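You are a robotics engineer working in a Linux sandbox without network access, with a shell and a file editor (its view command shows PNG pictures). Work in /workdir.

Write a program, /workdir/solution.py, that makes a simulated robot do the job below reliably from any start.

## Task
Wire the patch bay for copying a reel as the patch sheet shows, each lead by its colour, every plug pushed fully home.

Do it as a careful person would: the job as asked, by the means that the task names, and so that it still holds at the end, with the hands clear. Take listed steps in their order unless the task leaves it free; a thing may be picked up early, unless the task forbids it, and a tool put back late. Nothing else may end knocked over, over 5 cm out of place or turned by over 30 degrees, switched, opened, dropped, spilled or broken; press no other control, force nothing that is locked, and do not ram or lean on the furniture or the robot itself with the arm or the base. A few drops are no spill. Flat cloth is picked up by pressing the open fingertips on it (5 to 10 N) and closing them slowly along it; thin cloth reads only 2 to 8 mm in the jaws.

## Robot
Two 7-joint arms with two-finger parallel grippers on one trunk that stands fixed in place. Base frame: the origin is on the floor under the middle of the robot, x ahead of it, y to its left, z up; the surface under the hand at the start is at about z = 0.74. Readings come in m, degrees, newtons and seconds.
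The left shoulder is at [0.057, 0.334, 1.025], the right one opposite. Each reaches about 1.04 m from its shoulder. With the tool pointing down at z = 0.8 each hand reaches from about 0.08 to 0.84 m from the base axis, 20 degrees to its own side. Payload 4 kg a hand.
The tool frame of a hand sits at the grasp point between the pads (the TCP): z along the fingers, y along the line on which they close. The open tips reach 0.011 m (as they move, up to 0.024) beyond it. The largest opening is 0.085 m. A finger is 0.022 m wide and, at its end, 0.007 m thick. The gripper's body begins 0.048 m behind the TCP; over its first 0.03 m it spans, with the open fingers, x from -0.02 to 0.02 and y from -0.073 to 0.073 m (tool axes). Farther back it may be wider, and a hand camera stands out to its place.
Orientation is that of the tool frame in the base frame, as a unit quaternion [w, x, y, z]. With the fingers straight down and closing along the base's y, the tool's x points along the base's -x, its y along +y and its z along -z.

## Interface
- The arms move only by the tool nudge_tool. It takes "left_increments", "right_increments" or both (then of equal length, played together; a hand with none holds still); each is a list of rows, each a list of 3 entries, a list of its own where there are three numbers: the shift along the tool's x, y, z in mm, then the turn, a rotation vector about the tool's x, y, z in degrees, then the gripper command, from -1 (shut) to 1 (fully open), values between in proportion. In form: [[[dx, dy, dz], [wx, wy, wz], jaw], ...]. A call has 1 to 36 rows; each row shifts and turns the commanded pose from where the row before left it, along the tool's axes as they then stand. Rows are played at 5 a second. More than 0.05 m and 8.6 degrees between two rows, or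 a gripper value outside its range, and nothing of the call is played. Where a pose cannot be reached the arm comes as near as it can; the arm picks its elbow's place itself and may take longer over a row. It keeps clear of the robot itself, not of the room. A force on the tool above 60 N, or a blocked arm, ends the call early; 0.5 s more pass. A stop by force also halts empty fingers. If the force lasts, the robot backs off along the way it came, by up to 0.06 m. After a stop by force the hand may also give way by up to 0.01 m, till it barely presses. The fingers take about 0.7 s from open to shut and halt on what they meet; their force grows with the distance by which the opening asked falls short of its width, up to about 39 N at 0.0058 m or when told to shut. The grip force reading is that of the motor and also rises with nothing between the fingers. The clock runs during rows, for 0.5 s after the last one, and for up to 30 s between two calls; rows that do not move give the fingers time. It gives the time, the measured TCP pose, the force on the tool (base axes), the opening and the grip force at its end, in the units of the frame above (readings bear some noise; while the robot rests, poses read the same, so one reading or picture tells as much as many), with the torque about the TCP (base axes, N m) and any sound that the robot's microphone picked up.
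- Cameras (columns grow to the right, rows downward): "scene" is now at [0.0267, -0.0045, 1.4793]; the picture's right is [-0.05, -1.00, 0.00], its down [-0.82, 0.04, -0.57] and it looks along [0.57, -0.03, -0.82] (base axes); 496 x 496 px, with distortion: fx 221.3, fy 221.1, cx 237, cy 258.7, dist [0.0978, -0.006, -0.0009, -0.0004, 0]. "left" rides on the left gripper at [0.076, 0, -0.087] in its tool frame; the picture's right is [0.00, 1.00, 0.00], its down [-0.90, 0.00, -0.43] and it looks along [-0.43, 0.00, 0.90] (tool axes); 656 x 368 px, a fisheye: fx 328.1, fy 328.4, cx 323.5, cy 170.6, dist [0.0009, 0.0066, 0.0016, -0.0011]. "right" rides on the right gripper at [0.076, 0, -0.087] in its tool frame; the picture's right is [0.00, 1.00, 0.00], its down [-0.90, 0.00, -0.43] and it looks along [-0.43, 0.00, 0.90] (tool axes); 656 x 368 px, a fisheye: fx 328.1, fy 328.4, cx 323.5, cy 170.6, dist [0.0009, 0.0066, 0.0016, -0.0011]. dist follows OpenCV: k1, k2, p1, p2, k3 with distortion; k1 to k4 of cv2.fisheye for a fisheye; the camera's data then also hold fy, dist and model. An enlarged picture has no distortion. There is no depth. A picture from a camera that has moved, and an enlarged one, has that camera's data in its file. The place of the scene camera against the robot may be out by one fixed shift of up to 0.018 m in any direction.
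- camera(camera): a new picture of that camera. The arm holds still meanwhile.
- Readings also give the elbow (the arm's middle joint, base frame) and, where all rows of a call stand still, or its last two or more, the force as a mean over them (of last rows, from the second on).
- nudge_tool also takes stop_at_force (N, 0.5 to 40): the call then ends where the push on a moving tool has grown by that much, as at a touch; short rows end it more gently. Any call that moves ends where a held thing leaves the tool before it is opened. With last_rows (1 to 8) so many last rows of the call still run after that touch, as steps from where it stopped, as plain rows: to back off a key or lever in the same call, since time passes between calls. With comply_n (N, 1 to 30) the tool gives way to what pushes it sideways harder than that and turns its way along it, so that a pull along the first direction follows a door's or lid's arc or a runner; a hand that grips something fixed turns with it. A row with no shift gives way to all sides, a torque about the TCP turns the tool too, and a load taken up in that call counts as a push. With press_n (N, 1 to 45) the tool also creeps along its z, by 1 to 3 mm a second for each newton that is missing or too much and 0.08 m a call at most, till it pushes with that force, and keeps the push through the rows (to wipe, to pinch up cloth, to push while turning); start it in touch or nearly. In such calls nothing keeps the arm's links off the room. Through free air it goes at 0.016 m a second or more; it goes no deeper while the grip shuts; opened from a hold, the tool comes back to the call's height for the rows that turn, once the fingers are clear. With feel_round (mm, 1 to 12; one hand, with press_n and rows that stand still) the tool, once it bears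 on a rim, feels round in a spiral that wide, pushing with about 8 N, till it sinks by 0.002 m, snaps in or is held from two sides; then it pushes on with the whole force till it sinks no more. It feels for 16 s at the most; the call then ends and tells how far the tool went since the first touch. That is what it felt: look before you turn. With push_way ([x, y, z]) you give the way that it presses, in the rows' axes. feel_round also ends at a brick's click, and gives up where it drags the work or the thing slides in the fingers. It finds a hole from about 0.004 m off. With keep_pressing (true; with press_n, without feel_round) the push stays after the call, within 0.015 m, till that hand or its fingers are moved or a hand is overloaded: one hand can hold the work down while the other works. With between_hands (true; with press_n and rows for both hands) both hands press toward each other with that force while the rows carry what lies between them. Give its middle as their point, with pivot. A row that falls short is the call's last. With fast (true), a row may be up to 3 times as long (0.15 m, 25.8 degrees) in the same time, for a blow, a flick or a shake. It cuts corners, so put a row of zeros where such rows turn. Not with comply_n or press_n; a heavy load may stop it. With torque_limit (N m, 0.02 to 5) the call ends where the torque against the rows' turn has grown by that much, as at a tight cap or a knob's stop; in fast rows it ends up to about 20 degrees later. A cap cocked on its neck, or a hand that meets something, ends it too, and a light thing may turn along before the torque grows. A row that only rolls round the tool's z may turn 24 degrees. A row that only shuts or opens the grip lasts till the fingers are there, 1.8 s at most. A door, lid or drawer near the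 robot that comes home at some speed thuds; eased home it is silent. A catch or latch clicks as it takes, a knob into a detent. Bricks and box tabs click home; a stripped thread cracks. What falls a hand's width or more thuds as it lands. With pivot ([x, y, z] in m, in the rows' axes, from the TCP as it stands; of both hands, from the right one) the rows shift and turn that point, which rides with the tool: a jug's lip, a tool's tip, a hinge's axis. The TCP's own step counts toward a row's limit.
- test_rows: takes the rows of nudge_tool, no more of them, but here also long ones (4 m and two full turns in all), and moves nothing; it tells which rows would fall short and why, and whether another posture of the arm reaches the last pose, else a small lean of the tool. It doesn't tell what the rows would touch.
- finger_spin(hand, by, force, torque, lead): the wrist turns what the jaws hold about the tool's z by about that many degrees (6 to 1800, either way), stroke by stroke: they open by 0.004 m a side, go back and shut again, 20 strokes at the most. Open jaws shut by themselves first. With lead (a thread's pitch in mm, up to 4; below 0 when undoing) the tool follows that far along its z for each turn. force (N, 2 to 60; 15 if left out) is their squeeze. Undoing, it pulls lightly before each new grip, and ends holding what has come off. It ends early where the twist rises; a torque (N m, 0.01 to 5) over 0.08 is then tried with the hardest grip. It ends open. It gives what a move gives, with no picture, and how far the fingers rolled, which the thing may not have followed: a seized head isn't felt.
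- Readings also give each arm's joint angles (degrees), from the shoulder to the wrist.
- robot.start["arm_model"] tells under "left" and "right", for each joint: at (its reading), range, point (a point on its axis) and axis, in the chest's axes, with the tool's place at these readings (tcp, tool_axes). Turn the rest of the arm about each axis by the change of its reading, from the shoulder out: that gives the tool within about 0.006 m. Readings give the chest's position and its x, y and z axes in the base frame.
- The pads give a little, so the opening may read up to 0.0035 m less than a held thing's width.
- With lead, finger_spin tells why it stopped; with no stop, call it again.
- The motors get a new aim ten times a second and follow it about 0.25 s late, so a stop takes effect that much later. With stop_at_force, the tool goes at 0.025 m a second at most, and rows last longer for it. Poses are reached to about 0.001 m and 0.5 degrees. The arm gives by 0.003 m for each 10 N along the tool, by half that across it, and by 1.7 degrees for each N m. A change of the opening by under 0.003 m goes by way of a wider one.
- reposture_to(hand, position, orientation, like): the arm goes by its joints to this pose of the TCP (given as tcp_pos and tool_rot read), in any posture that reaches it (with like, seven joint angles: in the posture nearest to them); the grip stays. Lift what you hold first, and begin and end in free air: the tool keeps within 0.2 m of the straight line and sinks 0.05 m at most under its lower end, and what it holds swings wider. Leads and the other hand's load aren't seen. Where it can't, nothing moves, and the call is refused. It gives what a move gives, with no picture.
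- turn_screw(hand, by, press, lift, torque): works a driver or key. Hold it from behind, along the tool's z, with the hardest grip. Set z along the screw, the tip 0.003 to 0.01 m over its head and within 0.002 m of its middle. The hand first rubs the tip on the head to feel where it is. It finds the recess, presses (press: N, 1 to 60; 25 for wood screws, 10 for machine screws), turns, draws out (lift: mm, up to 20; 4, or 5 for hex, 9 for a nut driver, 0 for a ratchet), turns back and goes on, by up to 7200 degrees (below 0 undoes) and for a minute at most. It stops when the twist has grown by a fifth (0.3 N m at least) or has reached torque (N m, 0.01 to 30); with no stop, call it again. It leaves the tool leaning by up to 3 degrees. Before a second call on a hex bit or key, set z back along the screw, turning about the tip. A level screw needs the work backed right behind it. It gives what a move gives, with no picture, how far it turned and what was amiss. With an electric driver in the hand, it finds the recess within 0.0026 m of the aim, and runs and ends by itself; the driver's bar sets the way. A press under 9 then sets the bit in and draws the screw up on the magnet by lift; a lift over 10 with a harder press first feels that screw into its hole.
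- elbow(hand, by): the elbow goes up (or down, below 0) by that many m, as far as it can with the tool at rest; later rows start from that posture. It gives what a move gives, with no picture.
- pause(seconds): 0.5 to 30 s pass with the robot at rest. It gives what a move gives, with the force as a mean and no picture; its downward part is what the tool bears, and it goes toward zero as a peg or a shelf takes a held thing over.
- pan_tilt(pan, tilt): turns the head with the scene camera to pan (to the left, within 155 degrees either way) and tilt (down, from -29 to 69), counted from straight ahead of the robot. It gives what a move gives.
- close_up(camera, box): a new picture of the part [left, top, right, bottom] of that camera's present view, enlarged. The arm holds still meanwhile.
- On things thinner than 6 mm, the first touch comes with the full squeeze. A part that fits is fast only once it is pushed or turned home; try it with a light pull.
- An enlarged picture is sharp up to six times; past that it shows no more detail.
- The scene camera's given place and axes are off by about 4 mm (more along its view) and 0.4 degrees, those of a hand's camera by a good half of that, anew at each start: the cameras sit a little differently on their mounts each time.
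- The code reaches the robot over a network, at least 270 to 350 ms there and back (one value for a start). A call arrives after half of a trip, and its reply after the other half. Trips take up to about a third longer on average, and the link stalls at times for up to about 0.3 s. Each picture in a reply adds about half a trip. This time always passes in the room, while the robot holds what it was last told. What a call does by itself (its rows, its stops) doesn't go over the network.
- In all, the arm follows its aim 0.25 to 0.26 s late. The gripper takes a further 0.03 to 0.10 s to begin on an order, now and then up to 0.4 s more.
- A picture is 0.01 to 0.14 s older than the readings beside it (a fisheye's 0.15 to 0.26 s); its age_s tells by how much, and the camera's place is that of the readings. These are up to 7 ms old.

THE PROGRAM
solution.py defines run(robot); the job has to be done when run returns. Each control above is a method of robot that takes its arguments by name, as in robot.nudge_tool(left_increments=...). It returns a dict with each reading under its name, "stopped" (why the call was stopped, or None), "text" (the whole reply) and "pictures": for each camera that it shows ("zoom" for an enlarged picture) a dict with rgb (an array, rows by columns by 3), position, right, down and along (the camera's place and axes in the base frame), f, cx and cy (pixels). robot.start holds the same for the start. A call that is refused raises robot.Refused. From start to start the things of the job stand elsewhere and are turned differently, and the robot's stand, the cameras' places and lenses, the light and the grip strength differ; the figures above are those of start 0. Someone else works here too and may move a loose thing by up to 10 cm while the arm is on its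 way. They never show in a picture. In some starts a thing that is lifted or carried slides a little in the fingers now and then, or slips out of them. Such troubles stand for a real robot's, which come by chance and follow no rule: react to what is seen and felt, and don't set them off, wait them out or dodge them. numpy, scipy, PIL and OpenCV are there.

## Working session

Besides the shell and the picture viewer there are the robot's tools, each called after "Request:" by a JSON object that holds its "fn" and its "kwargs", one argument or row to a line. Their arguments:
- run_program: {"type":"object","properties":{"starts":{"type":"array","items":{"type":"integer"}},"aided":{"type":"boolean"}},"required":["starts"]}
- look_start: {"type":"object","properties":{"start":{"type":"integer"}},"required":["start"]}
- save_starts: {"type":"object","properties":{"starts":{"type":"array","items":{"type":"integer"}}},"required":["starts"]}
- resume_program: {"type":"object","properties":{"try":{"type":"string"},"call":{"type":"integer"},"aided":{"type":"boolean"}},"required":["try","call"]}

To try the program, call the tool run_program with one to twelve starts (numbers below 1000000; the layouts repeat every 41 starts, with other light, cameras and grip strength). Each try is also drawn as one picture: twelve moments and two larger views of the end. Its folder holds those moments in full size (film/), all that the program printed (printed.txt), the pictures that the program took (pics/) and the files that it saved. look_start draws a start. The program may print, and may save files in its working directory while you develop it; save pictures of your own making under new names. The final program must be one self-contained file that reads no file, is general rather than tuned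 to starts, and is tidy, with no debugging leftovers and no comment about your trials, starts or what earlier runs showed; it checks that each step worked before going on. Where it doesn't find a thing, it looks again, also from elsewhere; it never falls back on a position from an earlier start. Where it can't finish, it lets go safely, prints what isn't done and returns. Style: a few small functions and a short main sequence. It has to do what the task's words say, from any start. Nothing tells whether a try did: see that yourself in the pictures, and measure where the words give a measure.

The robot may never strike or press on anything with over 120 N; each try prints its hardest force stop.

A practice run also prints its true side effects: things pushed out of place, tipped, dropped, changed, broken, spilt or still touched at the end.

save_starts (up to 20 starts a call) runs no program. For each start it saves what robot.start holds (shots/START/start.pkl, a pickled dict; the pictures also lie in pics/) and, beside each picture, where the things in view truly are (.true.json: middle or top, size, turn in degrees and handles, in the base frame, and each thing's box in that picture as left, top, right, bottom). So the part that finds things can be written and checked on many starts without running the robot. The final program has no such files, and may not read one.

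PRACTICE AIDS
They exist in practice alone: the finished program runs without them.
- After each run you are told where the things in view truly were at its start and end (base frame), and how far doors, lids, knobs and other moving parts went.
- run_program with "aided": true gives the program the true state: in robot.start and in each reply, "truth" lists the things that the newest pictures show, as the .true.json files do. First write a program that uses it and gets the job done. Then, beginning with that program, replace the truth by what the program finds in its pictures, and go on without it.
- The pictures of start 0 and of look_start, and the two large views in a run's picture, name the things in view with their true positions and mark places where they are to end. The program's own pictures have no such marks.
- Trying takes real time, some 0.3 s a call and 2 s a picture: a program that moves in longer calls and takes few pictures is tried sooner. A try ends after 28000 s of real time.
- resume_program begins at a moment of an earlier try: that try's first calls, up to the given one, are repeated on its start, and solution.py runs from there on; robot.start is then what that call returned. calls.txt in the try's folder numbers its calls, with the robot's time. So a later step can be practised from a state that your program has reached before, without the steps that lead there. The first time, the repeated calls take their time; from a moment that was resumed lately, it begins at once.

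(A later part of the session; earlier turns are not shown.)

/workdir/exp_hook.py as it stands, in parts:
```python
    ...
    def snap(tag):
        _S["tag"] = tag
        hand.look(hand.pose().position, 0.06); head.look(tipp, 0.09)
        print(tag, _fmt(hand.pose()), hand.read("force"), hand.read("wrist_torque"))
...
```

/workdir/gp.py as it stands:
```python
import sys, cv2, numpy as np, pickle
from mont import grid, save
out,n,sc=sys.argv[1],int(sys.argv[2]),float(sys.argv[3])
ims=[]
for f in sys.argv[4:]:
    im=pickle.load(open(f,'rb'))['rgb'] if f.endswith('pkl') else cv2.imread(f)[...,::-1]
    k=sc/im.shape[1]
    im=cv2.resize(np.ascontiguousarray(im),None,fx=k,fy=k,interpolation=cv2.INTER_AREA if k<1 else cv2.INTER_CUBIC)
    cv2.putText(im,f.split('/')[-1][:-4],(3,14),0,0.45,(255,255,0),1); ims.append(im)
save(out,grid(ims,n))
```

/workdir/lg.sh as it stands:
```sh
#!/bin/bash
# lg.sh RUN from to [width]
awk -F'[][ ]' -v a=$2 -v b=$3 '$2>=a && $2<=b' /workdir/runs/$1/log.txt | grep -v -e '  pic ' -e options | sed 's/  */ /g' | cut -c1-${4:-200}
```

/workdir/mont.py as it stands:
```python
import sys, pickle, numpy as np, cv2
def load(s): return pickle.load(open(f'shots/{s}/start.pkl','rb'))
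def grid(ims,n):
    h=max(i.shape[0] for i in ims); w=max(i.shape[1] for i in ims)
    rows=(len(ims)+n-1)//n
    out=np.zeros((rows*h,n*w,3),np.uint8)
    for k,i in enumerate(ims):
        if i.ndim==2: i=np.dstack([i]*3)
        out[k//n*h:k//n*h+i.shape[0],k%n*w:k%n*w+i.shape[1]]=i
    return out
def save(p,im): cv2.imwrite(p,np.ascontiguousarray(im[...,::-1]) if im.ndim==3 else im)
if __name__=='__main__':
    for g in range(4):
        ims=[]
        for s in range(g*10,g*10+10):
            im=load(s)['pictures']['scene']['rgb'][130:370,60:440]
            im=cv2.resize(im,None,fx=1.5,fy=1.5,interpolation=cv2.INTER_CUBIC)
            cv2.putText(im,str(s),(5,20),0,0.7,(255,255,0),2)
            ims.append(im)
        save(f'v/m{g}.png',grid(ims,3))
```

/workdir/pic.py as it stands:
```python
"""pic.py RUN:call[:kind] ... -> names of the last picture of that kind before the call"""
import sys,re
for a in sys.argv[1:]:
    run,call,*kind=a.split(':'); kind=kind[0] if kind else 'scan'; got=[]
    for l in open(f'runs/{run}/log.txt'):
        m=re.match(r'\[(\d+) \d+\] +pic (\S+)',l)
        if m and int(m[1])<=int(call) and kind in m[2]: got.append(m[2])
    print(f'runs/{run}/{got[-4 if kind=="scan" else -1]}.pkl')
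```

Request:
{"fn": "run_program", "kwargs": {
  "starts": [39,72,47,43,44,46,48,52,54,56,57,59],
  "aided": true
}}

```text
start 39: the program ran to its end; ended at 1221 s after 570 calls; force stops 0; side effects: none; picture: runs/030_start39/film.png
truly, at the start (base frame, m): patch lead middle [0.589, 0.274, 0.744]; jack plug middle [0.515, 0.168, 0.747], turned -21.0 degrees; jack plug middle [0.551, 0.147, 0.747], turned -25.0 degrees; patch lead middle [0.473, -0.359, 0.743]; jack plug middle [0.449, -0.23, 0.747], turned 60.0 degrees; jack plug middle [0.493, -0.229, 0.747], turned 161.0 degrees; patch lead middle [0.428, 0.099, 0.743]; jack plug middle [0.451, -0.03, 0.747], turned 165.0 degrees; jack plug middle [0.492, -0.015, 0.747], turned -178.0 degrees; patch lead middle [0.655, -0.513, 0.743]; jack plug middle [0.59, -0.405, 0.747], turned -158.0 degrees; jack plug middle [0.628, -0.383, 0.747], turned 85.0 degrees; patch lead middle [0.622, 0.273, 0.746]; jack plug middle [0.611, 0.141, 0.748], turned -169.0 degrees; jack plug middle [0.659, 0.148, 0.747], turned -172.0 degrees; return box leaflet middle [0.831, 0.1, 0.873], turned 90.0 degrees
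truly, at the end (base frame, m): patch lead middle [0.613, -0.093, 0.851]; jack plug middle [0.635, -0.023, 0.798], turned -178.0 degrees; jack plug middle [0.575, -0.211, 0.798], turned -36.0 degrees; patch lead middle [0.593, -0.171, 0.826]; jack plug middle [0.635, -0.118, 0.798], turned -13.0 degrees; jack plug middle [0.575, -0.118, 0.798], turned -39.0 degrees; patch lead middle [0.646, -0.215, 0.825]; jack plug middle [0.635, -0.164, 0.798], turned 176.0 degrees; jack plug middle [0.575, -0.258, 0.798], turned 179.0 degrees; patch lead middle [0.586, -0.142, 0.84]; jack plug middle [0.635, -0.211, 0.798], turned -5.0 degrees; jack plug middle [0.575, -0.023, 0.798], turned -30.0 degrees; patch lead middle [0.602, -0.152, 0.867]; jack plug middle [0.575, -0.071, 0.798], turned 179.0 degrees; jack plug middle [0.635, -0.259, 0.798], turned -11.0 degrees

start 72: the program ran to its end; ended at 1102 s after 501 calls; force stops 0; side effects: none; picture: runs/030_start72/film.png
truly, at the start (base frame, m): patch lead middle [0.502, 0.385, 0.743]; jack plug middle [0.493, 0.254, 0.747], turned 171.0 degrees; jack plug middle [0.537, 0.259, 0.747], turned 112.0 degrees; patch lead middle [0.399, -0.203, 0.743]; jack plug middle [0.416, -0.073, 0.747], turned 42.0 degrees; jack plug middle [0.458, -0.086, 0.747], turned 143.0 degrees; patch lead middle [0.382, 0.209, 0.743]; jack plug middle [0.422, 0.084, 0.747], turned 179.0 degrees; jack plug middle [0.461, 0.105, 0.747], turned -157.0 degrees; patch lead middle [0.46, -0.372, 0.743]; jack plug middle [0.474, -0.241, 0.747], turned 151.0 degrees; jack plug middle [0.516, -0.254, 0.747], turned 71.0 degrees; patch lead middle [0.637, 0.409, 0.743]; jack plug middle [0.585, 0.289, 0.747], turned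 68.0 degrees; jack plug middle [0.628, 0.279, 0.747], turned 150.0 degrees; patch sheet middle [0.725, -0.282, 0.873], turned -94.0 degrees
truly, at the end (base frame, m): patch lead middle [0.576, 0.043, 0.904]; jack plug middle [0.585, 0.126, 0.798], turned 175.0 degrees; jack plug middle [0.525, -0.061, 0.798], turned -32.0 degrees; patch lead middle [0.538, -0.003, 0.822]; jack plug middle [0.585, 0.033, 0.798], turned 12.0 degrees; jack plug middle [0.525, 0.033, 0.798], turned -23.0 degrees; patch lead middle [0.566, -0.061, 0.833]; jack plug middle [0.585, -0.015, 0.798], turned 171.0 degrees; jack plug middle [0.525, -0.109, 0.798], turned -158.0 degrees; patch lead middle [0.534, 0.019, 0.828]; jack plug middle [0.585, -0.061, 0.798], turned 9.0 degrees; jack plug middle [0.525, 0.126, 0.798], turned -37.0 degrees; patch lead middle [0.521, -0.004, 0.854]; jack plug middle [0.525, 0.079, 0.798], turned 180.0 degrees; jack plug middle [0.585, -0.108, 0.798], turned -9.0 degrees

start 47: the program ran to its end; ended at 1373 s after 604 calls; force stops 0; side effects: none; picture: runs/030_start47/film.png
truly, at the start (base frame, m): patch lead middle [0.521, 0.377, 0.743]; jack plug middle [0.459, 0.262, 0.747], turned 146.0 degrees; jack plug middle [0.501, 0.248, 0.747], turned 95.0 degrees; patch lead middle [0.31, -0.165, 0.741]; jack plug middle [0.366, -0.046, 0.747], turned -35.0 degrees; jack plug middle [0.402, -0.072, 0.747], turned -35.0 degrees; patch lead middle [0.423, 0.239, 0.743]; jack plug middle [0.381, 0.117, 0.747], turned 141.0 degrees; jack plug middle [0.423, 0.107, 0.747], turned 155.0 degrees; patch lead middle [0.56, -0.334, 0.743]; jack plug middle [0.481, -0.229, 0.747], turned -166.0 degrees; jack plug middle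 [0.52, -0.209, 0.747], turned 115.0 degrees; patch lead middle [0.649, 0.403, 0.743]; jack plug middle [0.605, 0.281, 0.747], turned 93.0 degrees; jack plug middle [0.648, 0.271, 0.747], turned 156.0 degrees; patch sheet middle [0.751, -0.244, 0.873], turned -91.0 degrees
truly, at the end (base frame, m): patch lead middle [0.544, 0.055, 0.896]; jack plug middle [0.585, 0.126, 0.798], turned 178.0 degrees; jack plug middle [0.525, -0.061, 0.798], turned -49.0 degrees; patch lead middle [0.535, -0.001, 0.824]; jack plug middle [0.585, 0.033, 0.798], turned -9.0 degrees; jack plug middle [0.525, 0.033, 0.798], turned -23.0 degrees; patch lead middle [0.596, -0.063, 0.823]; jack plug middle [0.585, -0.014, 0.798], turned 175.0 degrees; jack plug middle [0.525, -0.108, 0.798], turned -164.0 degrees; patch lead middle [0.538, 0.009, 0.845]; jack plug middle [0.585, -0.061, 0.798], turned -3.0 degrees; jack plug middle [0.525, 0.126, 0.798], turned -35.0 degrees; patch lead middle [0.523, -0.004, 0.851]; jack plug middle [0.525, 0.079, 0.798], turned 178.0 degrees; jack plug middle [0.585, -0.108, 0.798], turned -21.0 degrees

start 43: the program ran to its end; ended at 1117 s after 516 calls; force stops 0; side effects: none; picture: runs/030_start43/film.png
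truly, at the start (base frame, m): patch lead middle [0.62, 0.391, 0.743]; jack plug middle [0.593, 0.262, 0.747], turned 163.0 degrees; jack plug middle [0.637, 0.26, 0.747], turned 105.0 degrees; patch lead middle [0.465, -0.268, 0.743]; jack plug middle [0.511, -0.146, 0.747], turned 29.0 degrees; jack plug middle [0.549, -0.168, 0.747], turned 130.0 degrees; patch lead middle [0.48, 0.221, 0.743]; jack plug middle [0.518, 0.096, 0.747], turned 172.0 degrees; jack plug middle [0.557, 0.115, 0.747], turned -172.0 degrees; patch lead middle [0.616, -0.444, 0.743]; jack plug middle [0.618, -0.313, 0.747], turned 156.0 degrees; jack plug middle [0.661, -0.321, 0.747], turned 77.0 degrees; patch lead middle [0.718, 0.368, 0.743]; jack plug middle [0.696, 0.239, 0.747], turned 82.0 degrees; jack plug middle [0.74, 0.239, 0.747], turned 164.0 degrees; patch sheet middle [0.842, -0.269, 0.873], turned -99.0 degrees
truly, at the end (base frame, m): patch lead middle [0.666, 0.009, 0.838]; jack plug middle [0.685, 0.076, 0.798], turned 175.0 degrees; jack plug middle [0.625, -0.111, 0.799], turned -28.0 degrees; patch lead middle [0.636, -0.069, 0.824]; jack plug middle [0.685, -0.018, 0.798], turned 2.0 degrees; jack plug middle [0.625, -0.018, 0.798], turned -16.0 degrees; patch lead middle [0.689, -0.124, 0.823]; jack plug middle [0.685, -0.064, 0.798], turned 175.0 degrees; jack plug middle [0.625, -0.159, 0.798], turned -159.0 degrees; patch lead middle [0.678, -0.033, 0.855]; jack plug middle [0.685, -0.111, 0.798], turned -1.0 degrees; jack plug middle [0.625, 0.076, 0.798], turned 12.0 degrees; patch lead middle [0.647, -0.052, 0.845]; jack plug middle [0.625, 0.029, 0.798], turned 179.0 degrees; jack plug middle [0.685, -0.159, 0.798], turned -5.0 degrees

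start 44: the program ran to its end; ended at 1199 s after 556 calls; force stops 0; side effects: none; picture: runs/030_start44/film.png
truly, at the start (base frame, m): patch lead middle [0.473, 0.332, 0.743]; jack plug middle [0.471, 0.2, 0.747], turned 174.0 degrees; jack plug middle [0.515, 0.207, 0.747], turned 116.0 degrees; patch lead middle [0.389, -0.387, 0.743]; jack plug middle [0.403, -0.257, 0.747], turned 43.0 degrees; jack plug middle [0.446, -0.269, 0.747], turned 145.0 degrees; patch lead middle [0.368, 0.132, 0.743]; jack plug middle [0.407, 0.007, 0.747], turned 172.0 degrees; jack plug middle [0.446, 0.027, 0.747], turned -171.0 degrees; patch lead middle [0.554, -0.422, 0.743]; jack plug middle [0.514, -0.297, 0.747], turned 175.0 degrees; jack plug middle [0.557, -0.291, 0.747], turned 96.0 degrees; patch lead middle [0.604, 0.329, 0.743]; jack plug middle [0.595, 0.198, 0.747], turned 87.0 degrees; jack plug middle [0.638, 0.202, 0.747], turned 169.0 degrees; return box leaflet middle [0.781, 0.2, 0.873], turned 90.0 degrees
truly, at the end (base frame, m): patch lead middle [0.55, 0.003, 0.898]; jack plug middle [0.585, 0.076, 0.798], turned -178.0 degrees; jack plug middle [0.525, -0.111, 0.798], turned -49.0 degrees; patch lead middle [0.546, -0.061, 0.825]; jack plug middle [0.585, -0.017, 0.798], turned 3.0 degrees; jack plug middle [0.525, -0.018, 0.798], turned -22.0 degrees; patch lead middle [0.531, -0.06, 0.83]; jack plug middle [0.585, -0.065, 0.798], turned 174.0 degrees; jack plug middle [0.525, -0.158, 0.798], turned -24.0 degrees; patch lead middle [0.553, -0.045, 0.872]; jack plug middle [0.585, -0.111, 0.798], turned 1.0 degrees; jack plug middle [0.525, 0.076, 0.798], turned -5.0 degrees; patch lead middle [0.516, -0.078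, 0.847]; jack plug middle [0.525, 0.029, 0.798], turned 168.0 degrees; jack plug middle [0.585, -0.158, 0.798], turned 62.0 degrees

start 46: the program ran to its end; ended at 1821 s after 818 calls; force stops 0; side effects: none; picture: runs/030_start46/film.png
truly, at the start (base frame, m): patch lead middle [0.666, 0.377, 0.743]; jack plug middle [0.617, 0.256, 0.747], turned 153.0 degrees; jack plug middle [0.66, 0.246, 0.747], turned 86.0 degrees; patch lead middle [0.477, -0.358, 0.742]; jack plug middle [0.532, -0.239, 0.747], turned -34.0 degrees; jack plug middle [0.568, -0.264, 0.747], turned -34.0 degrees; patch lead middle [0.578, 0.155, 0.743]; jack plug middle [0.555, 0.027, 0.747], turned 154.0 degrees; jack plug middle [0.598, 0.026, 0.747], turned 158.0 degrees; patch lead middle [0.67, -0.447, 0.743]; jack plug middle [0.686, -0.316, 0.747], turned 150.0 degrees; jack plug middle [0.728, -0.329, 0.747], turned 71.0 degrees; patch lead middle [0.795, 0.378, 0.743]; jack plug middle [0.755, 0.253, 0.747], turned 73.0 degrees; jack plug middle [0.798, 0.247, 0.747], turned 155.0 degrees; patch sheet middle [0.89, -0.31, 0.873], turned -93.0 degrees
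truly, at the end (base frame, m): patch lead middle [0.718, 0.008, 0.837]; jack plug middle [0.735, 0.076, 0.798], turned 172.0 degrees; jack plug middle [0.675, -0.111, 0.798], turned -31.0 degrees; patch lead middle [0.711, -0.066, 0.824]; jack plug middle [0.735, -0.018, 0.798], turned 12.0 degrees; jack plug middle [0.675, -0.017, 0.798], turned -10.0 degrees; patch lead middle [0.745, -0.116, 0.825]; jack plug middle [0.735, -0.064, 0.798], turned 175.0 degrees; jack plug middle [0.675, -0.158, 0.798], turned -156.0 degrees; patch lead middle [0.729, -0.263, 0.802]; jack plug middle [0.735, -0.112, 0.804], turned -17.0 degrees; jack plug middle [0.789, -0.452, 0.768], turned 128.0 degrees; patch lead middle [0.711, -0.05, 0.848]; jack plug middle [0.675, 0.029, 0.798], turned 174.0 degrees; jack plug middle [0.735, -0.159, 0.798], turned -14.0 degrees

start 48: the program ran to its end; ended at 1073 s after 515 calls; force stops 0; side effects: none; picture: runs/030_start48/film.png
truly, at the start (base frame, m): patch lead middle [0.515, 0.367, 0.743]; jack plug middle [0.515, 0.236, 0.747], turned 173.0 degrees; jack plug middle [0.558, 0.243, 0.747], turned 147.0 degrees; patch lead middle [0.413, -0.364, 0.743]; jack plug middle [0.472, -0.247, 0.747], turned 15.0 degrees; jack plug middle [0.507, -0.273, 0.747], turned 124.0 degrees; patch lead middle [0.468, 0.209, 0.743]; jack plug middle [0.42, 0.089, 0.747], turned 133.0 degrees; jack plug middle [0.462, 0.076, 0.747], turned 151.0 degrees; patch lead middle [0.609, -0.418, 0.743]; jack plug middle [0.584, -0.289, 0.747], turned 168.0 degrees; jack plug middle [0.628, -0.288, 0.747], turned 89.0 degrees; patch lead middle [0.588, 0.295, 0.743]; jack plug middle [0.629, 0.168, 0.747], turned 105.0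 degrees; jack plug middle [0.664, 0.194, 0.747], turned -155.0 degrees; return box leaflet middle [0.831, 0.2, 0.873], turned 90.0 degrees
truly, at the end (base frame, m): patch lead middle [0.601, 0.011, 0.844]; jack plug middle [0.635, 0.076, 0.798], turned 180.0 degrees; jack plug middle [0.575, -0.111, 0.798], turned -109.0 degrees; patch lead middle [0.58, -0.04, 0.826]; jack plug middle [0.635, -0.017, 0.798], turned -10.0 degrees; jack plug middle [0.575, -0.017, 0.798], turned -20.0 degrees; patch lead middle [0.636, -0.119, 0.837]; jack plug middle [0.635, -0.065, 0.798], turned -180.0 degrees; jack plug middle [0.575, -0.159, 0.798], turned 175.0 degrees; patch lead middle [0.595, -0.045, 0.839]; jack plug middle [0.635, -0.111, 0.798], turned 4.0 degrees; jack plug middle [0.575, 0.076, 0.798], turned -37.0 degrees; patch lead middle [0.61, -0.039, 0.872]; jack plug middle [0.575, 0.029, 0.798], turned 177.0 degrees; jack plug middle [0.635, -0.158, 0.798], turned 42.0 degrees

start 52: the program ran to its end; ended at 1207 s after 566 calls; force stops 0; side effects: none; picture: runs/030_start52/film.png
truly, at the start (base frame, m): patch lead middle [0.628, 0.317, 0.745]; jack plug middle [0.576, 0.195, 0.747], turned -13.0 degrees; jack plug middle [0.62, 0.187, 0.747], turned -13.0 degrees; patch lead middle [0.493, -0.317, 0.743]; jack plug middle [0.497, -0.186, 0.747], turned 48.0 degrees; jack plug middle [0.54, -0.194, 0.747], turned 149.0 degrees; patch lead middle [0.528, 0.189, 0.743]; jack plug middle [0.518, 0.058, 0.747], turned 146.0 degrees; jack plug middle [0.562, 0.062, 0.747], turned 167.0 degrees; patch lead middle [0.669, -0.433, 0.743]; jack plug middle [0.624, -0.309, 0.747], turned 177.0 degrees; jack plug middle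 [0.668, -0.302, 0.747], turned 98.0 degrees; patch lead middle [0.694, 0.359, 0.744]; jack plug middle [0.697, 0.231, 0.748], turned -4.0 degrees; jack plug middle [0.743, 0.234, 0.747], turned 156.0 degrees
truly, at the end (base frame, m): patch lead middle [0.668, 0.015, 0.836]; jack plug middle [0.685, 0.077, 0.798], turned -176.0 degrees; jack plug middle [0.625, -0.111, 0.798], turned -138.0 degrees; patch lead middle [0.638, -0.07, 0.823]; jack plug middle [0.685, -0.018, 0.798], turned 3.0 degrees; jack plug middle [0.625, -0.018, 0.798], turned -20.0 degrees; patch lead middle [0.68, -0.132, 0.838]; jack plug middle [0.685, -0.065, 0.798], turned 180.0 degrees; jack plug middle [0.625, -0.158, 0.798], turned -154.0 degrees; patch lead middle [0.659, -0.024, 0.832]; jack plug middle [0.685, -0.111, 0.798], turned 4.0 degrees; jack plug middle [0.625, 0.077, 0.798], turned -28.0 degrees; patch lead middle [0.659, -0.049, 0.844]; jack plug middle [0.625, 0.03, 0.798], turned 177.0 degrees; jack plug middle [0.685, -0.159, 0.798], turned -16.0 degrees

start 54: the program ran to its end; ended at 1103 s after 494 calls; force stops 0; side effects: none; picture: runs/030_start54/film.png
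truly, at the start (base frame, m): patch lead middle [0.607, 0.379, 0.743]; jack plug middle [0.627, 0.249, 0.747], turned -176.0 degrees; jack plug middle [0.668, 0.263, 0.747], turned 118.0 degrees; patch lead middle [0.568, -0.322, 0.743]; jack plug middle [0.577, -0.191, 0.747], turned 45.0 degrees; jack plug middle [0.62, -0.202, 0.747], turned 147.0 degrees; patch lead middle [0.566, 0.302, 0.743]; jack plug middle [0.528, 0.193, 0.747], turned 38.0 degrees; jack plug middle [0.566, 0.171, 0.747], turned 139.0 degrees; patch lead middle [0.709, -0.375, 0.743]; jack plug middle [0.68, -0.247, 0.747], turned 169.0 degrees; jack plug middle [0.724, -0.244, 0.747], turned 90.0 degrees; patch lead middle [0.801, 0.416, 0.743]; jack plug middle [0.752, 0.299, 0.747], turned 56.0 degrees; jack plug middle [0.794, 0.283, 0.747], turned 149.0 degrees; patch sheet middle [0.894, -0.201, 0.873], turned -99.0 degrees
truly, at the end (base frame, m): patch lead middle [0.717, 0.061, 0.837]; jack plug middle [0.735, 0.126, 0.798], turned 176.0 degrees; jack plug middle [0.675, -0.061, 0.798], turned -34.0 degrees; patch lead middle [0.674, 0.021, 0.824]; jack plug middle [0.735, 0.033, 0.798], turned -1.0 degrees; jack plug middle [0.675, 0.032, 0.799], turned -24.0 degrees; patch lead middle [0.689, -0.015, 0.821]; jack plug middle [0.735, -0.015, 0.798], turned 170.0 degrees; jack plug middle [0.675, -0.109, 0.798], turned -160.0 degrees; patch lead middle [0.706, 0.002, 0.854]; jack plug middle [0.735, -0.061, 0.798], turned 0.0 degrees; jack plug middle [0.675, 0.127, 0.798], turned -37.0 degrees; patch lead middle [0.724, -0.001, 0.913]; jack plug middle [0.675, 0.079, 0.798], turned 179.0 degrees; jack plug middle [0.735, -0.108, 0.798], turned -176.0 degrees

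start 56: the program ran to its end; ended at 1205 s after 534 calls; force stops 0; side effects: none; picture: runs/030_start56/film.png
truly, at the start (base frame, m): patch lead middle [0.532, 0.301, 0.743]; jack plug middle [0.5, 0.173, 0.747], turned 160.0 degrees; jack plug middle [0.544, 0.17, 0.747], turned 102.0 degrees; patch lead middle [0.404, -0.333, 0.743]; jack plug middle [0.386, -0.204, 0.747], turned 58.0 degrees; jack plug middle [0.43, -0.205, 0.747], turned 159.0 degrees; patch lead middle [0.392, 0.305, 0.743]; jack plug middle [0.408, 0.175, 0.747], turned 149.0 degrees; jack plug middle [0.45, 0.188, 0.747], turned -179.0 degrees; patch lead middle [0.505, -0.396, 0.743]; jack plug middle [0.539, -0.269, 0.747], turned 142.0 degrees; jack plug middle [0.579, -0.288, 0.747], turned 63.0 degrees; patch lead middle [0.668, 0.385, 0.743]; jack plug middle [0.648, 0.255, 0.747], turned 82.0 degrees; jack plug middle [0.692, 0.256, 0.747], turned 164.0 degrees; patch sheet middle [0.782, -0.26, 0.873], turned -90.0 degrees
truly, at the end (base frame, m): patch lead middle [0.619, 0.01, 0.843]; jack plug middle [0.635, 0.076, 0.798], turned 174.0 degrees; jack plug middle [0.575, -0.111, 0.798], turned -33.0 degrees; patch lead middle [0.589, -0.066, 0.821]; jack plug middle [0.635, -0.018, 0.798], turned 1.0 degrees; jack plug middle [0.575, -0.018, 0.798], turned -10.0 degrees; patch lead middle [0.581, -0.063, 0.836]; jack plug middle [0.635, -0.065, 0.798], turned 179.0 degrees; jack plug middle [0.575, -0.158, 0.798], turned -37.0 degrees; patch lead middle [0.633, -0.024, 0.858]; jack plug middle [0.635, -0.111, 0.798], turned 6.0 degrees; jack plug middle [0.575, 0.076, 0.798], turned -5.0 degrees; patch lead middle [0.556, -0.069, 0.867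]; jack plug middle [0.575, 0.029, 0.798], turned 177.0 degrees; jack plug middle [0.635, -0.159, 0.798], turned 55.0 degrees

start 57: the program ran to its end; ended at 1027 s after 476 calls; force stops 0; side effects: none; picture: runs/030_start57/film.png
truly, at the start (base frame, m): patch lead middle [0.587, 0.297, 0.743]; jack plug middle [0.512, 0.19, 0.747], turned 140.0 degrees; jack plug middle [0.552, 0.171, 0.747], turned 81.0 degrees; patch lead middle [0.423, -0.3, 0.743]; jack plug middle [0.47, -0.178, 0.747], turned 28.0 degrees; jack plug middle [0.508, -0.201, 0.747], turned 130.0 degrees; patch lead middle [0.457, 0.211, 0.743]; jack plug middle [0.403, 0.092, 0.747], turned 131.0 degrees; jack plug middle [0.446, 0.081, 0.747], turned 147.0 degrees; patch lead middle [0.593, -0.444, 0.743]; jack plug middle [0.586, -0.313, 0.747], turned 160.0 degrees; jack plug middle [0.63, -0.318, 0.747], turned 81.0 degrees; patch lead middle [0.692, 0.353, 0.743]; jack plug middle [0.661, 0.226, 0.747], turned 78.0 degrees; jack plug middle [0.705, 0.223, 0.747], turned 160.0 degrees; patch sheet middle [0.778, -0.266, 0.873], turned -92.0 degrees
truly, at the end (base frame, m): patch lead middle [0.617, 0.004, 0.862]; jack plug middle [0.635, 0.077, 0.798], turned 170.0 degrees; jack plug middle [0.575, -0.111, 0.798], turned -22.0 degrees; patch lead middle [0.651, -0.061, 0.865]; jack plug middle [0.575, -0.018, 0.798], turned 156.0 degrees; jack plug middle [0.635, -0.017, 0.798], turned -2.0 degrees; patch lead middle [0.646, -0.115, 0.824]; jack plug middle [0.635, -0.064, 0.798], turned -175.0 degrees; jack plug middle [0.575, -0.158, 0.798], turned -158.0 degrees; patch lead middle [0.588, -0.049, 0.832]; jack plug middle [0.635, -0.111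, 0.798], turned 4.0 degrees; jack plug middle [0.575, 0.076, 0.798], turned -33.0 degrees; patch lead middle [0.571, -0.054, 0.857]; jack plug middle [0.575, 0.029, 0.798], turned -175.0 degrees; jack plug middle [0.635, -0.158, 0.798], turned -7.0 degrees

start 59: the program ran to its end; ended at 2506 s after 1150 calls; force stops 0; side effects: none; picture: runs/030_start59/film.png
truly, at the start (base frame, m): patch lead middle [0.568, 0.31, 0.743]; jack plug middle [0.514, 0.191, 0.747], turned 150.0 degrees; jack plug middle [0.556, 0.18, 0.747], turned 92.0 degrees; patch lead middle [0.413, -0.362, 0.743]; jack plug middle [0.403, -0.231, 0.747], turned 54.0 degrees; jack plug middle [0.446, -0.235, 0.747], turned 156.0 degrees; patch lead middle [0.373, 0.111, 0.742]; jack plug middle [0.428, -0.008, 0.747], turned -146.0 degrees; jack plug middle [0.464, 0.017, 0.747], turned -146.0 degrees; patch lead middle [0.591, -0.478, 0.743]; jack plug middle [0.564, -0.35, 0.747], turned 169.0 degrees; jack plug middle [0.608, -0.348, 0.747], turned 90.0 degrees; patch lead middle [0.694, 0.313, 0.743]; jack plug middle [0.643, 0.193, 0.747], turned 107.0 degrees; jack plug middle [0.686, 0.183, 0.747], turned 156.0 degrees; return box leaflet middle [0.831, 0.15, 0.873], turned 90.0 degrees
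truly, at the end (base frame, m): patch lead middle [0.605, -0.057, 0.834]; jack plug middle [0.635, 0.027, 0.798], turned 41.0 degrees; jack plug middle [0.575, -0.161, 0.798], turned -24.0 degrees; patch lead middle [0.601, -0.047, 0.819]; jack plug middle [0.575, -0.068, 0.798], turned -151.0 degrees; jack plug middle [0.635, -0.067, 0.798], turned -33.0 degrees; patch lead middle [0.482, 0.187, 0.744]; jack plug middle [0.5, 0.058, 0.748], turned -100.0 degrees; jack plug middle [0.476, 0.064, 0.748], turned 158.0 degrees; patch lead middle [0.597, -0.099, 0.836]; jack plug middle [0.635, -0.161, 0.798], turned 4.0 degrees; jack plug middle [0.575, 0.027, 0.798], turned -39.0 degrees; patch lead middle [0.563, -0.112, 0.84]; jack plug middle [0.575, -0.021, 0.798], turned 174.0 degrees; jack plug middle [0.635, -0.208, 0.798], turned 45.0 degrees
```

```bash
cd /workdir; cat > brs.sh <<'E'
#!/bin/bash
# brief log without the uneventful leads
./br.sh $1 | grep -v -E '^@[0-9]+ t[0-9]+ \w+ \| @[0-9]+take [^|]*\| to [^|]*\| p[2345] home [0-9.]* snap \| @[0-9]+take [^|]*\| to [^|]*\| p[2345] home [0-9.]* snap( \| @[0-9]+ t[0-9]+ The bay is wired.)?$' | sed -E 's/ s0\.[0-9]+//g; s/ home [0-9.]+//g; s/put_down \| @[0-9]+ t[0-9]+ !! moved/MOVED/g; s/REACH (l|r)[a-z]* hand : row [0-9]+ \(row [0-9]+: (joint [0-9, ]*)[^|]*/REACH \2/g; s/ +/ /g' | cut -c1-${2:-1800}
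E
chmod +x brs.sh; ./brs.sh 030_start46,030_start59 2600
```

```text
030_start46
@129 t260 yellow | @134take l h-91 t30 | to 3 h175 | p2 snap | @174take l h85 t-80 a0.035 | MOVED | @198take l h120 t-78 | to 11 h175 | p2 snap
@312 t676 green | @317take r h74 t30 | to 4 h185 | p2 | p0 | @363 {} stopped in row 1 (right hand): the held thing left the tool | @367 {} stopped in row 2 (right hand): force | @369 {} stopped in row 2 (right hand): force | p1 @371 t799 !! the plug has slid in the jaws | @386take r h-100 t80 | MOVED | @414take r h2 t80 | MOVED | @441take r h4 t80 | MOVED | @469take r h12 t80 | MOVED | @496take r h35 t80 | MOVED
@515 t1155 white | @520take l h-98 t80 | MOVED | @548take l h-85 t30 | to 7 h175 | p2 snap | @592take r h104 t-68 | to 5 h258 | p2 snap
@626 t1406 green | @637take r h44 t30 | to 4 h185 | @645 t1454 FORCE right [5.9, -2.0, -13.0] [0.5386, -0.0722, 1.2335] | put_down | @700 {} stopped in row 30 (right hand): the held thing left the tool | p11 @700 t1568 SHORT right ([ 0.5278 -0.2214 0.7952] h80 d40) for ([ 0.5284 -0.2194 0.7946] h80 d40) [-56 82 -73 10 | @703 t1581 !! the pin does not find its socket | @718take r h25 t80 | MOVED | @746take r h66 t30 | to 4 h185 | @753 {'heard': 'thud'} stopped in row 33 (right hand): the held thing left the tool | @753 t1692 SHORT right ([ 0.5327 -0.1744 1.2406] h85 d30) for ([ 0.5352 -0.1123 0.9426] h185 d120) [-52 49 -96 | @755 t1700 REACH joint 6 | @755 t1700 !! the right hand did not get where it was sent | @756 t1701 REACH joint 6 | @774take l h-124 t30 | to 4 h185 | @782 {'heard': 'thud'} stopped in row 33 (left hand): the held thing left the tool | @782 t1757 SHORT left ([0.5361 0.0131 1.2372] h-86 d30) for ([ 0.5351 -0.1124 0.9433] h185 d120) [-30 34 -67 73 | @784 t1765 REACH joint 6 | @784 t1765 !! the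 left hand did not get where it was sent | @785 t1766 REACH joint 6 | @791 t1778 REACH joint 6 | @791 t1778 SHORT right ([ 0.6611 -0.5024 1.04 ] h90 d65) for ([ 0.68 -0.5023 0.9387] h90 d65) [-28 65 -34 6 7 1 | @798 t1786 !! no green plug can be found that a hand can grip | @812 t1809 !! no green plug can be found that a hand can grip | @818 t1818 Not plugged in: green
030_start59
@46 t83 blue | @51take r h85 t30 | to 2 h185 | put_down | p8 @102 t222 !! the pin does not find its socket
@108 t228 yellow | @113take r h-55 t80 | MOVED | @137take l h-97 t80 a-0.031 | MOVED
@156 t366 blue | @167take l h-44 t30 | to 2 h175 | put_down | p8 @218 t524 !! the pin does not find its socket | @235take l h-76 t30 | to 2 h175 | p4 snap | @284take r h101 t-78 | to 8 h185 | p5 | p0 | sweep | p2 | sweep | p2 snap
@397 t891 yellow | @401 t900 !! no yellow plug can be found that a hand can grip | search | @511 t1108 !! no yellow plug can be found that a hand can grip
@517 t1116 red | @522take l h-105 t30 | to 0 h175 | put_down | p8 @576 t1259 !! the pin does not find its socket | @593take r h-66 t80 | MOVED | @623take l h-36 t30 | to 0 h175 | p3 snap | @669take l h128 d15 t-78 | to 10 h175 | p3 snap
@797 t1732 white | @802take l h-104 t80 | MOVED | @830take l h-84 t30 | to 7 h175 | p2 snap | @870take r h80 t-78 | to 5 h258 | @878 t1937 REACH joint 1, 6 | @878 t1937 SHORT right ([ 0.5812 -0.2717 0.9187] h78 d26) for ([ 0.6309 -0.2868 0.9163] h438 d12) [-175 -63 -12 | put_down | @884 t1976 !! the right hand did not get where it was sent | @895take r h180 t-78 | to 5 h258 | p2 snap
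@930 t2067 yellow | search | @1034 t2282 !! no yellow plug can be found that a hand can grip | search | @1144 t2496 !! no yellow plug can be found that a hand can grip | @1150 t2503 Not plugged in: yellow
```

```bash
cd /workdir && ./lg.sh 030_start46 334 372 170; echo; awk -F'[][ ]' '$2>=392 && $2<=402' runs/030_start59/log.txt | cut -c1-300; python gp.py v/a.png 3 460 $(python pic.py 030_start46:360:insert 030_start46:378:scan 030_start59:160:scan 030_start59:398:scan 030_start59:399:inspect 030_start59:401:inspect)
```

```text
[337 745] peck (0.0, 0.0, 0.0) -11.5 [2.6, -0.7, 3.2]
[339 748] push 39.7 [-1.4, -0.6, 11.1] 
[340 749] push 37.1 [-0.5, -2.9, 13.6] 
[341 750] push 36.8 [-2.6, -1.8, 17.8] 
[342 751] push 35.9 [-4.9, -2.1, 20.0] 
[343 752] push 35.6 [-4.8, -2.0, 24.4] 
[344 753] push 35.2 [-4.2, -3.1, 28.7] 
[345 754] home 35.2 
[346 757] grip right 0.021 0.0214 0.0 ([ 0.7212 -0.112 0.8259] h-176 d122) [1.0, 0.3, 0.8] [0.3949, -0.3158, 1.2789] [ 4 53 -34 85 74 34 107]
[350 761] grip right 0.0 0.0146 39.1 ([ 0.7184 -0.1126 0.8271] h-176 d120) [0.1, -0.3, 0.0] [0.3987, -0.3228, 1.2745] [ 3 54 -36 83 70 37 111]
[352 764] push 36.8 [-1.1, -0.3, 5.1] 
[353 765] push 36.7 [-3.2, -0.9, 9.7] 
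[354 766] push 36.6 [-4.7, -1.0, 14.5] 
[355 767] push 36.1 [-5.9, -2.6, 18.3] 
[356 768] push 35.8 [-5.1, -3.4, 21.2] 
[357 769] push 35.4 [-4.7, -2.8, 25.4] 
[358 770] push 33.6 [-2.5, -1.5, 26.5] 
[359 771] push 30.7 [-3.5, -2.1, 28.7] 
[360 772] home 30.7 
[363 780] EXTRA nudge_tool {} stopped in row 1 (right hand): the held thing left the tool; the commanded pose is now the measured one
[365 784] peck (0.0, 0.007, 0.0) 0.1 [-0.7, -1.9, 0.2]
[365 784] ! insert the plug has slid in the jaws
[365 784] ! plug_in the plug has slid in the jaws
[366 786] grip right 0.026 0.0266 0.1 ([ 0.7198 -0.1214 0.8524] h-175 d120) [1.8, -3.1, -0.7] [0.3887, -0.3287, 1.292] [ 1 52 -37 83 66 38 116]
[367 788] EXTRA nudge_tool {} stopped in row 2 (right hand): the force on the tool changed by as much as was asked; the commanded pose now lies on the row's line, as far 
[368 789] push 64.0 [0.7, -1.0, 0.9] 
[369 791] EXTRA nudge_tool {} stopped in row 2 (right hand): the force on the tool changed by as much as was asked; the commanded pose now lies on the row's line, as far 
[371 799] ! advance the plug has slid in the jaws
[371 799] Trying again: the plug has slid in the jaws
[371 799] > scan []

[394 891]   pic 067_scan_s
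[395 891]   pic 068_scan_s
[396 891]   pic 069_scan_s
[397 891]   pic 070_scan_s
[397 891] > advance [yellow]
[397 891] > inspect [[0.4855 0.1327 0.7475], 0]
[399 898]   pic 071_inspect_l
[401 900]   pic 072_inspect_l
[401 900] < inspect {red: [P([0.5162 0.1985 0.7512] h-108 d-28 s0.80 e[0, 0, 8]), P([0.5591 0.1879 0.7475] h-104 d-0 s0.75 e[1, -1, 1])]} cpu 1.9
[401 900]   options []
[401 900] ! advance no yellow plug can be found that a hand can grip
[401 900] Trying again: no yellow plug can be found that a hand can grip
[401 900] > scan []
```

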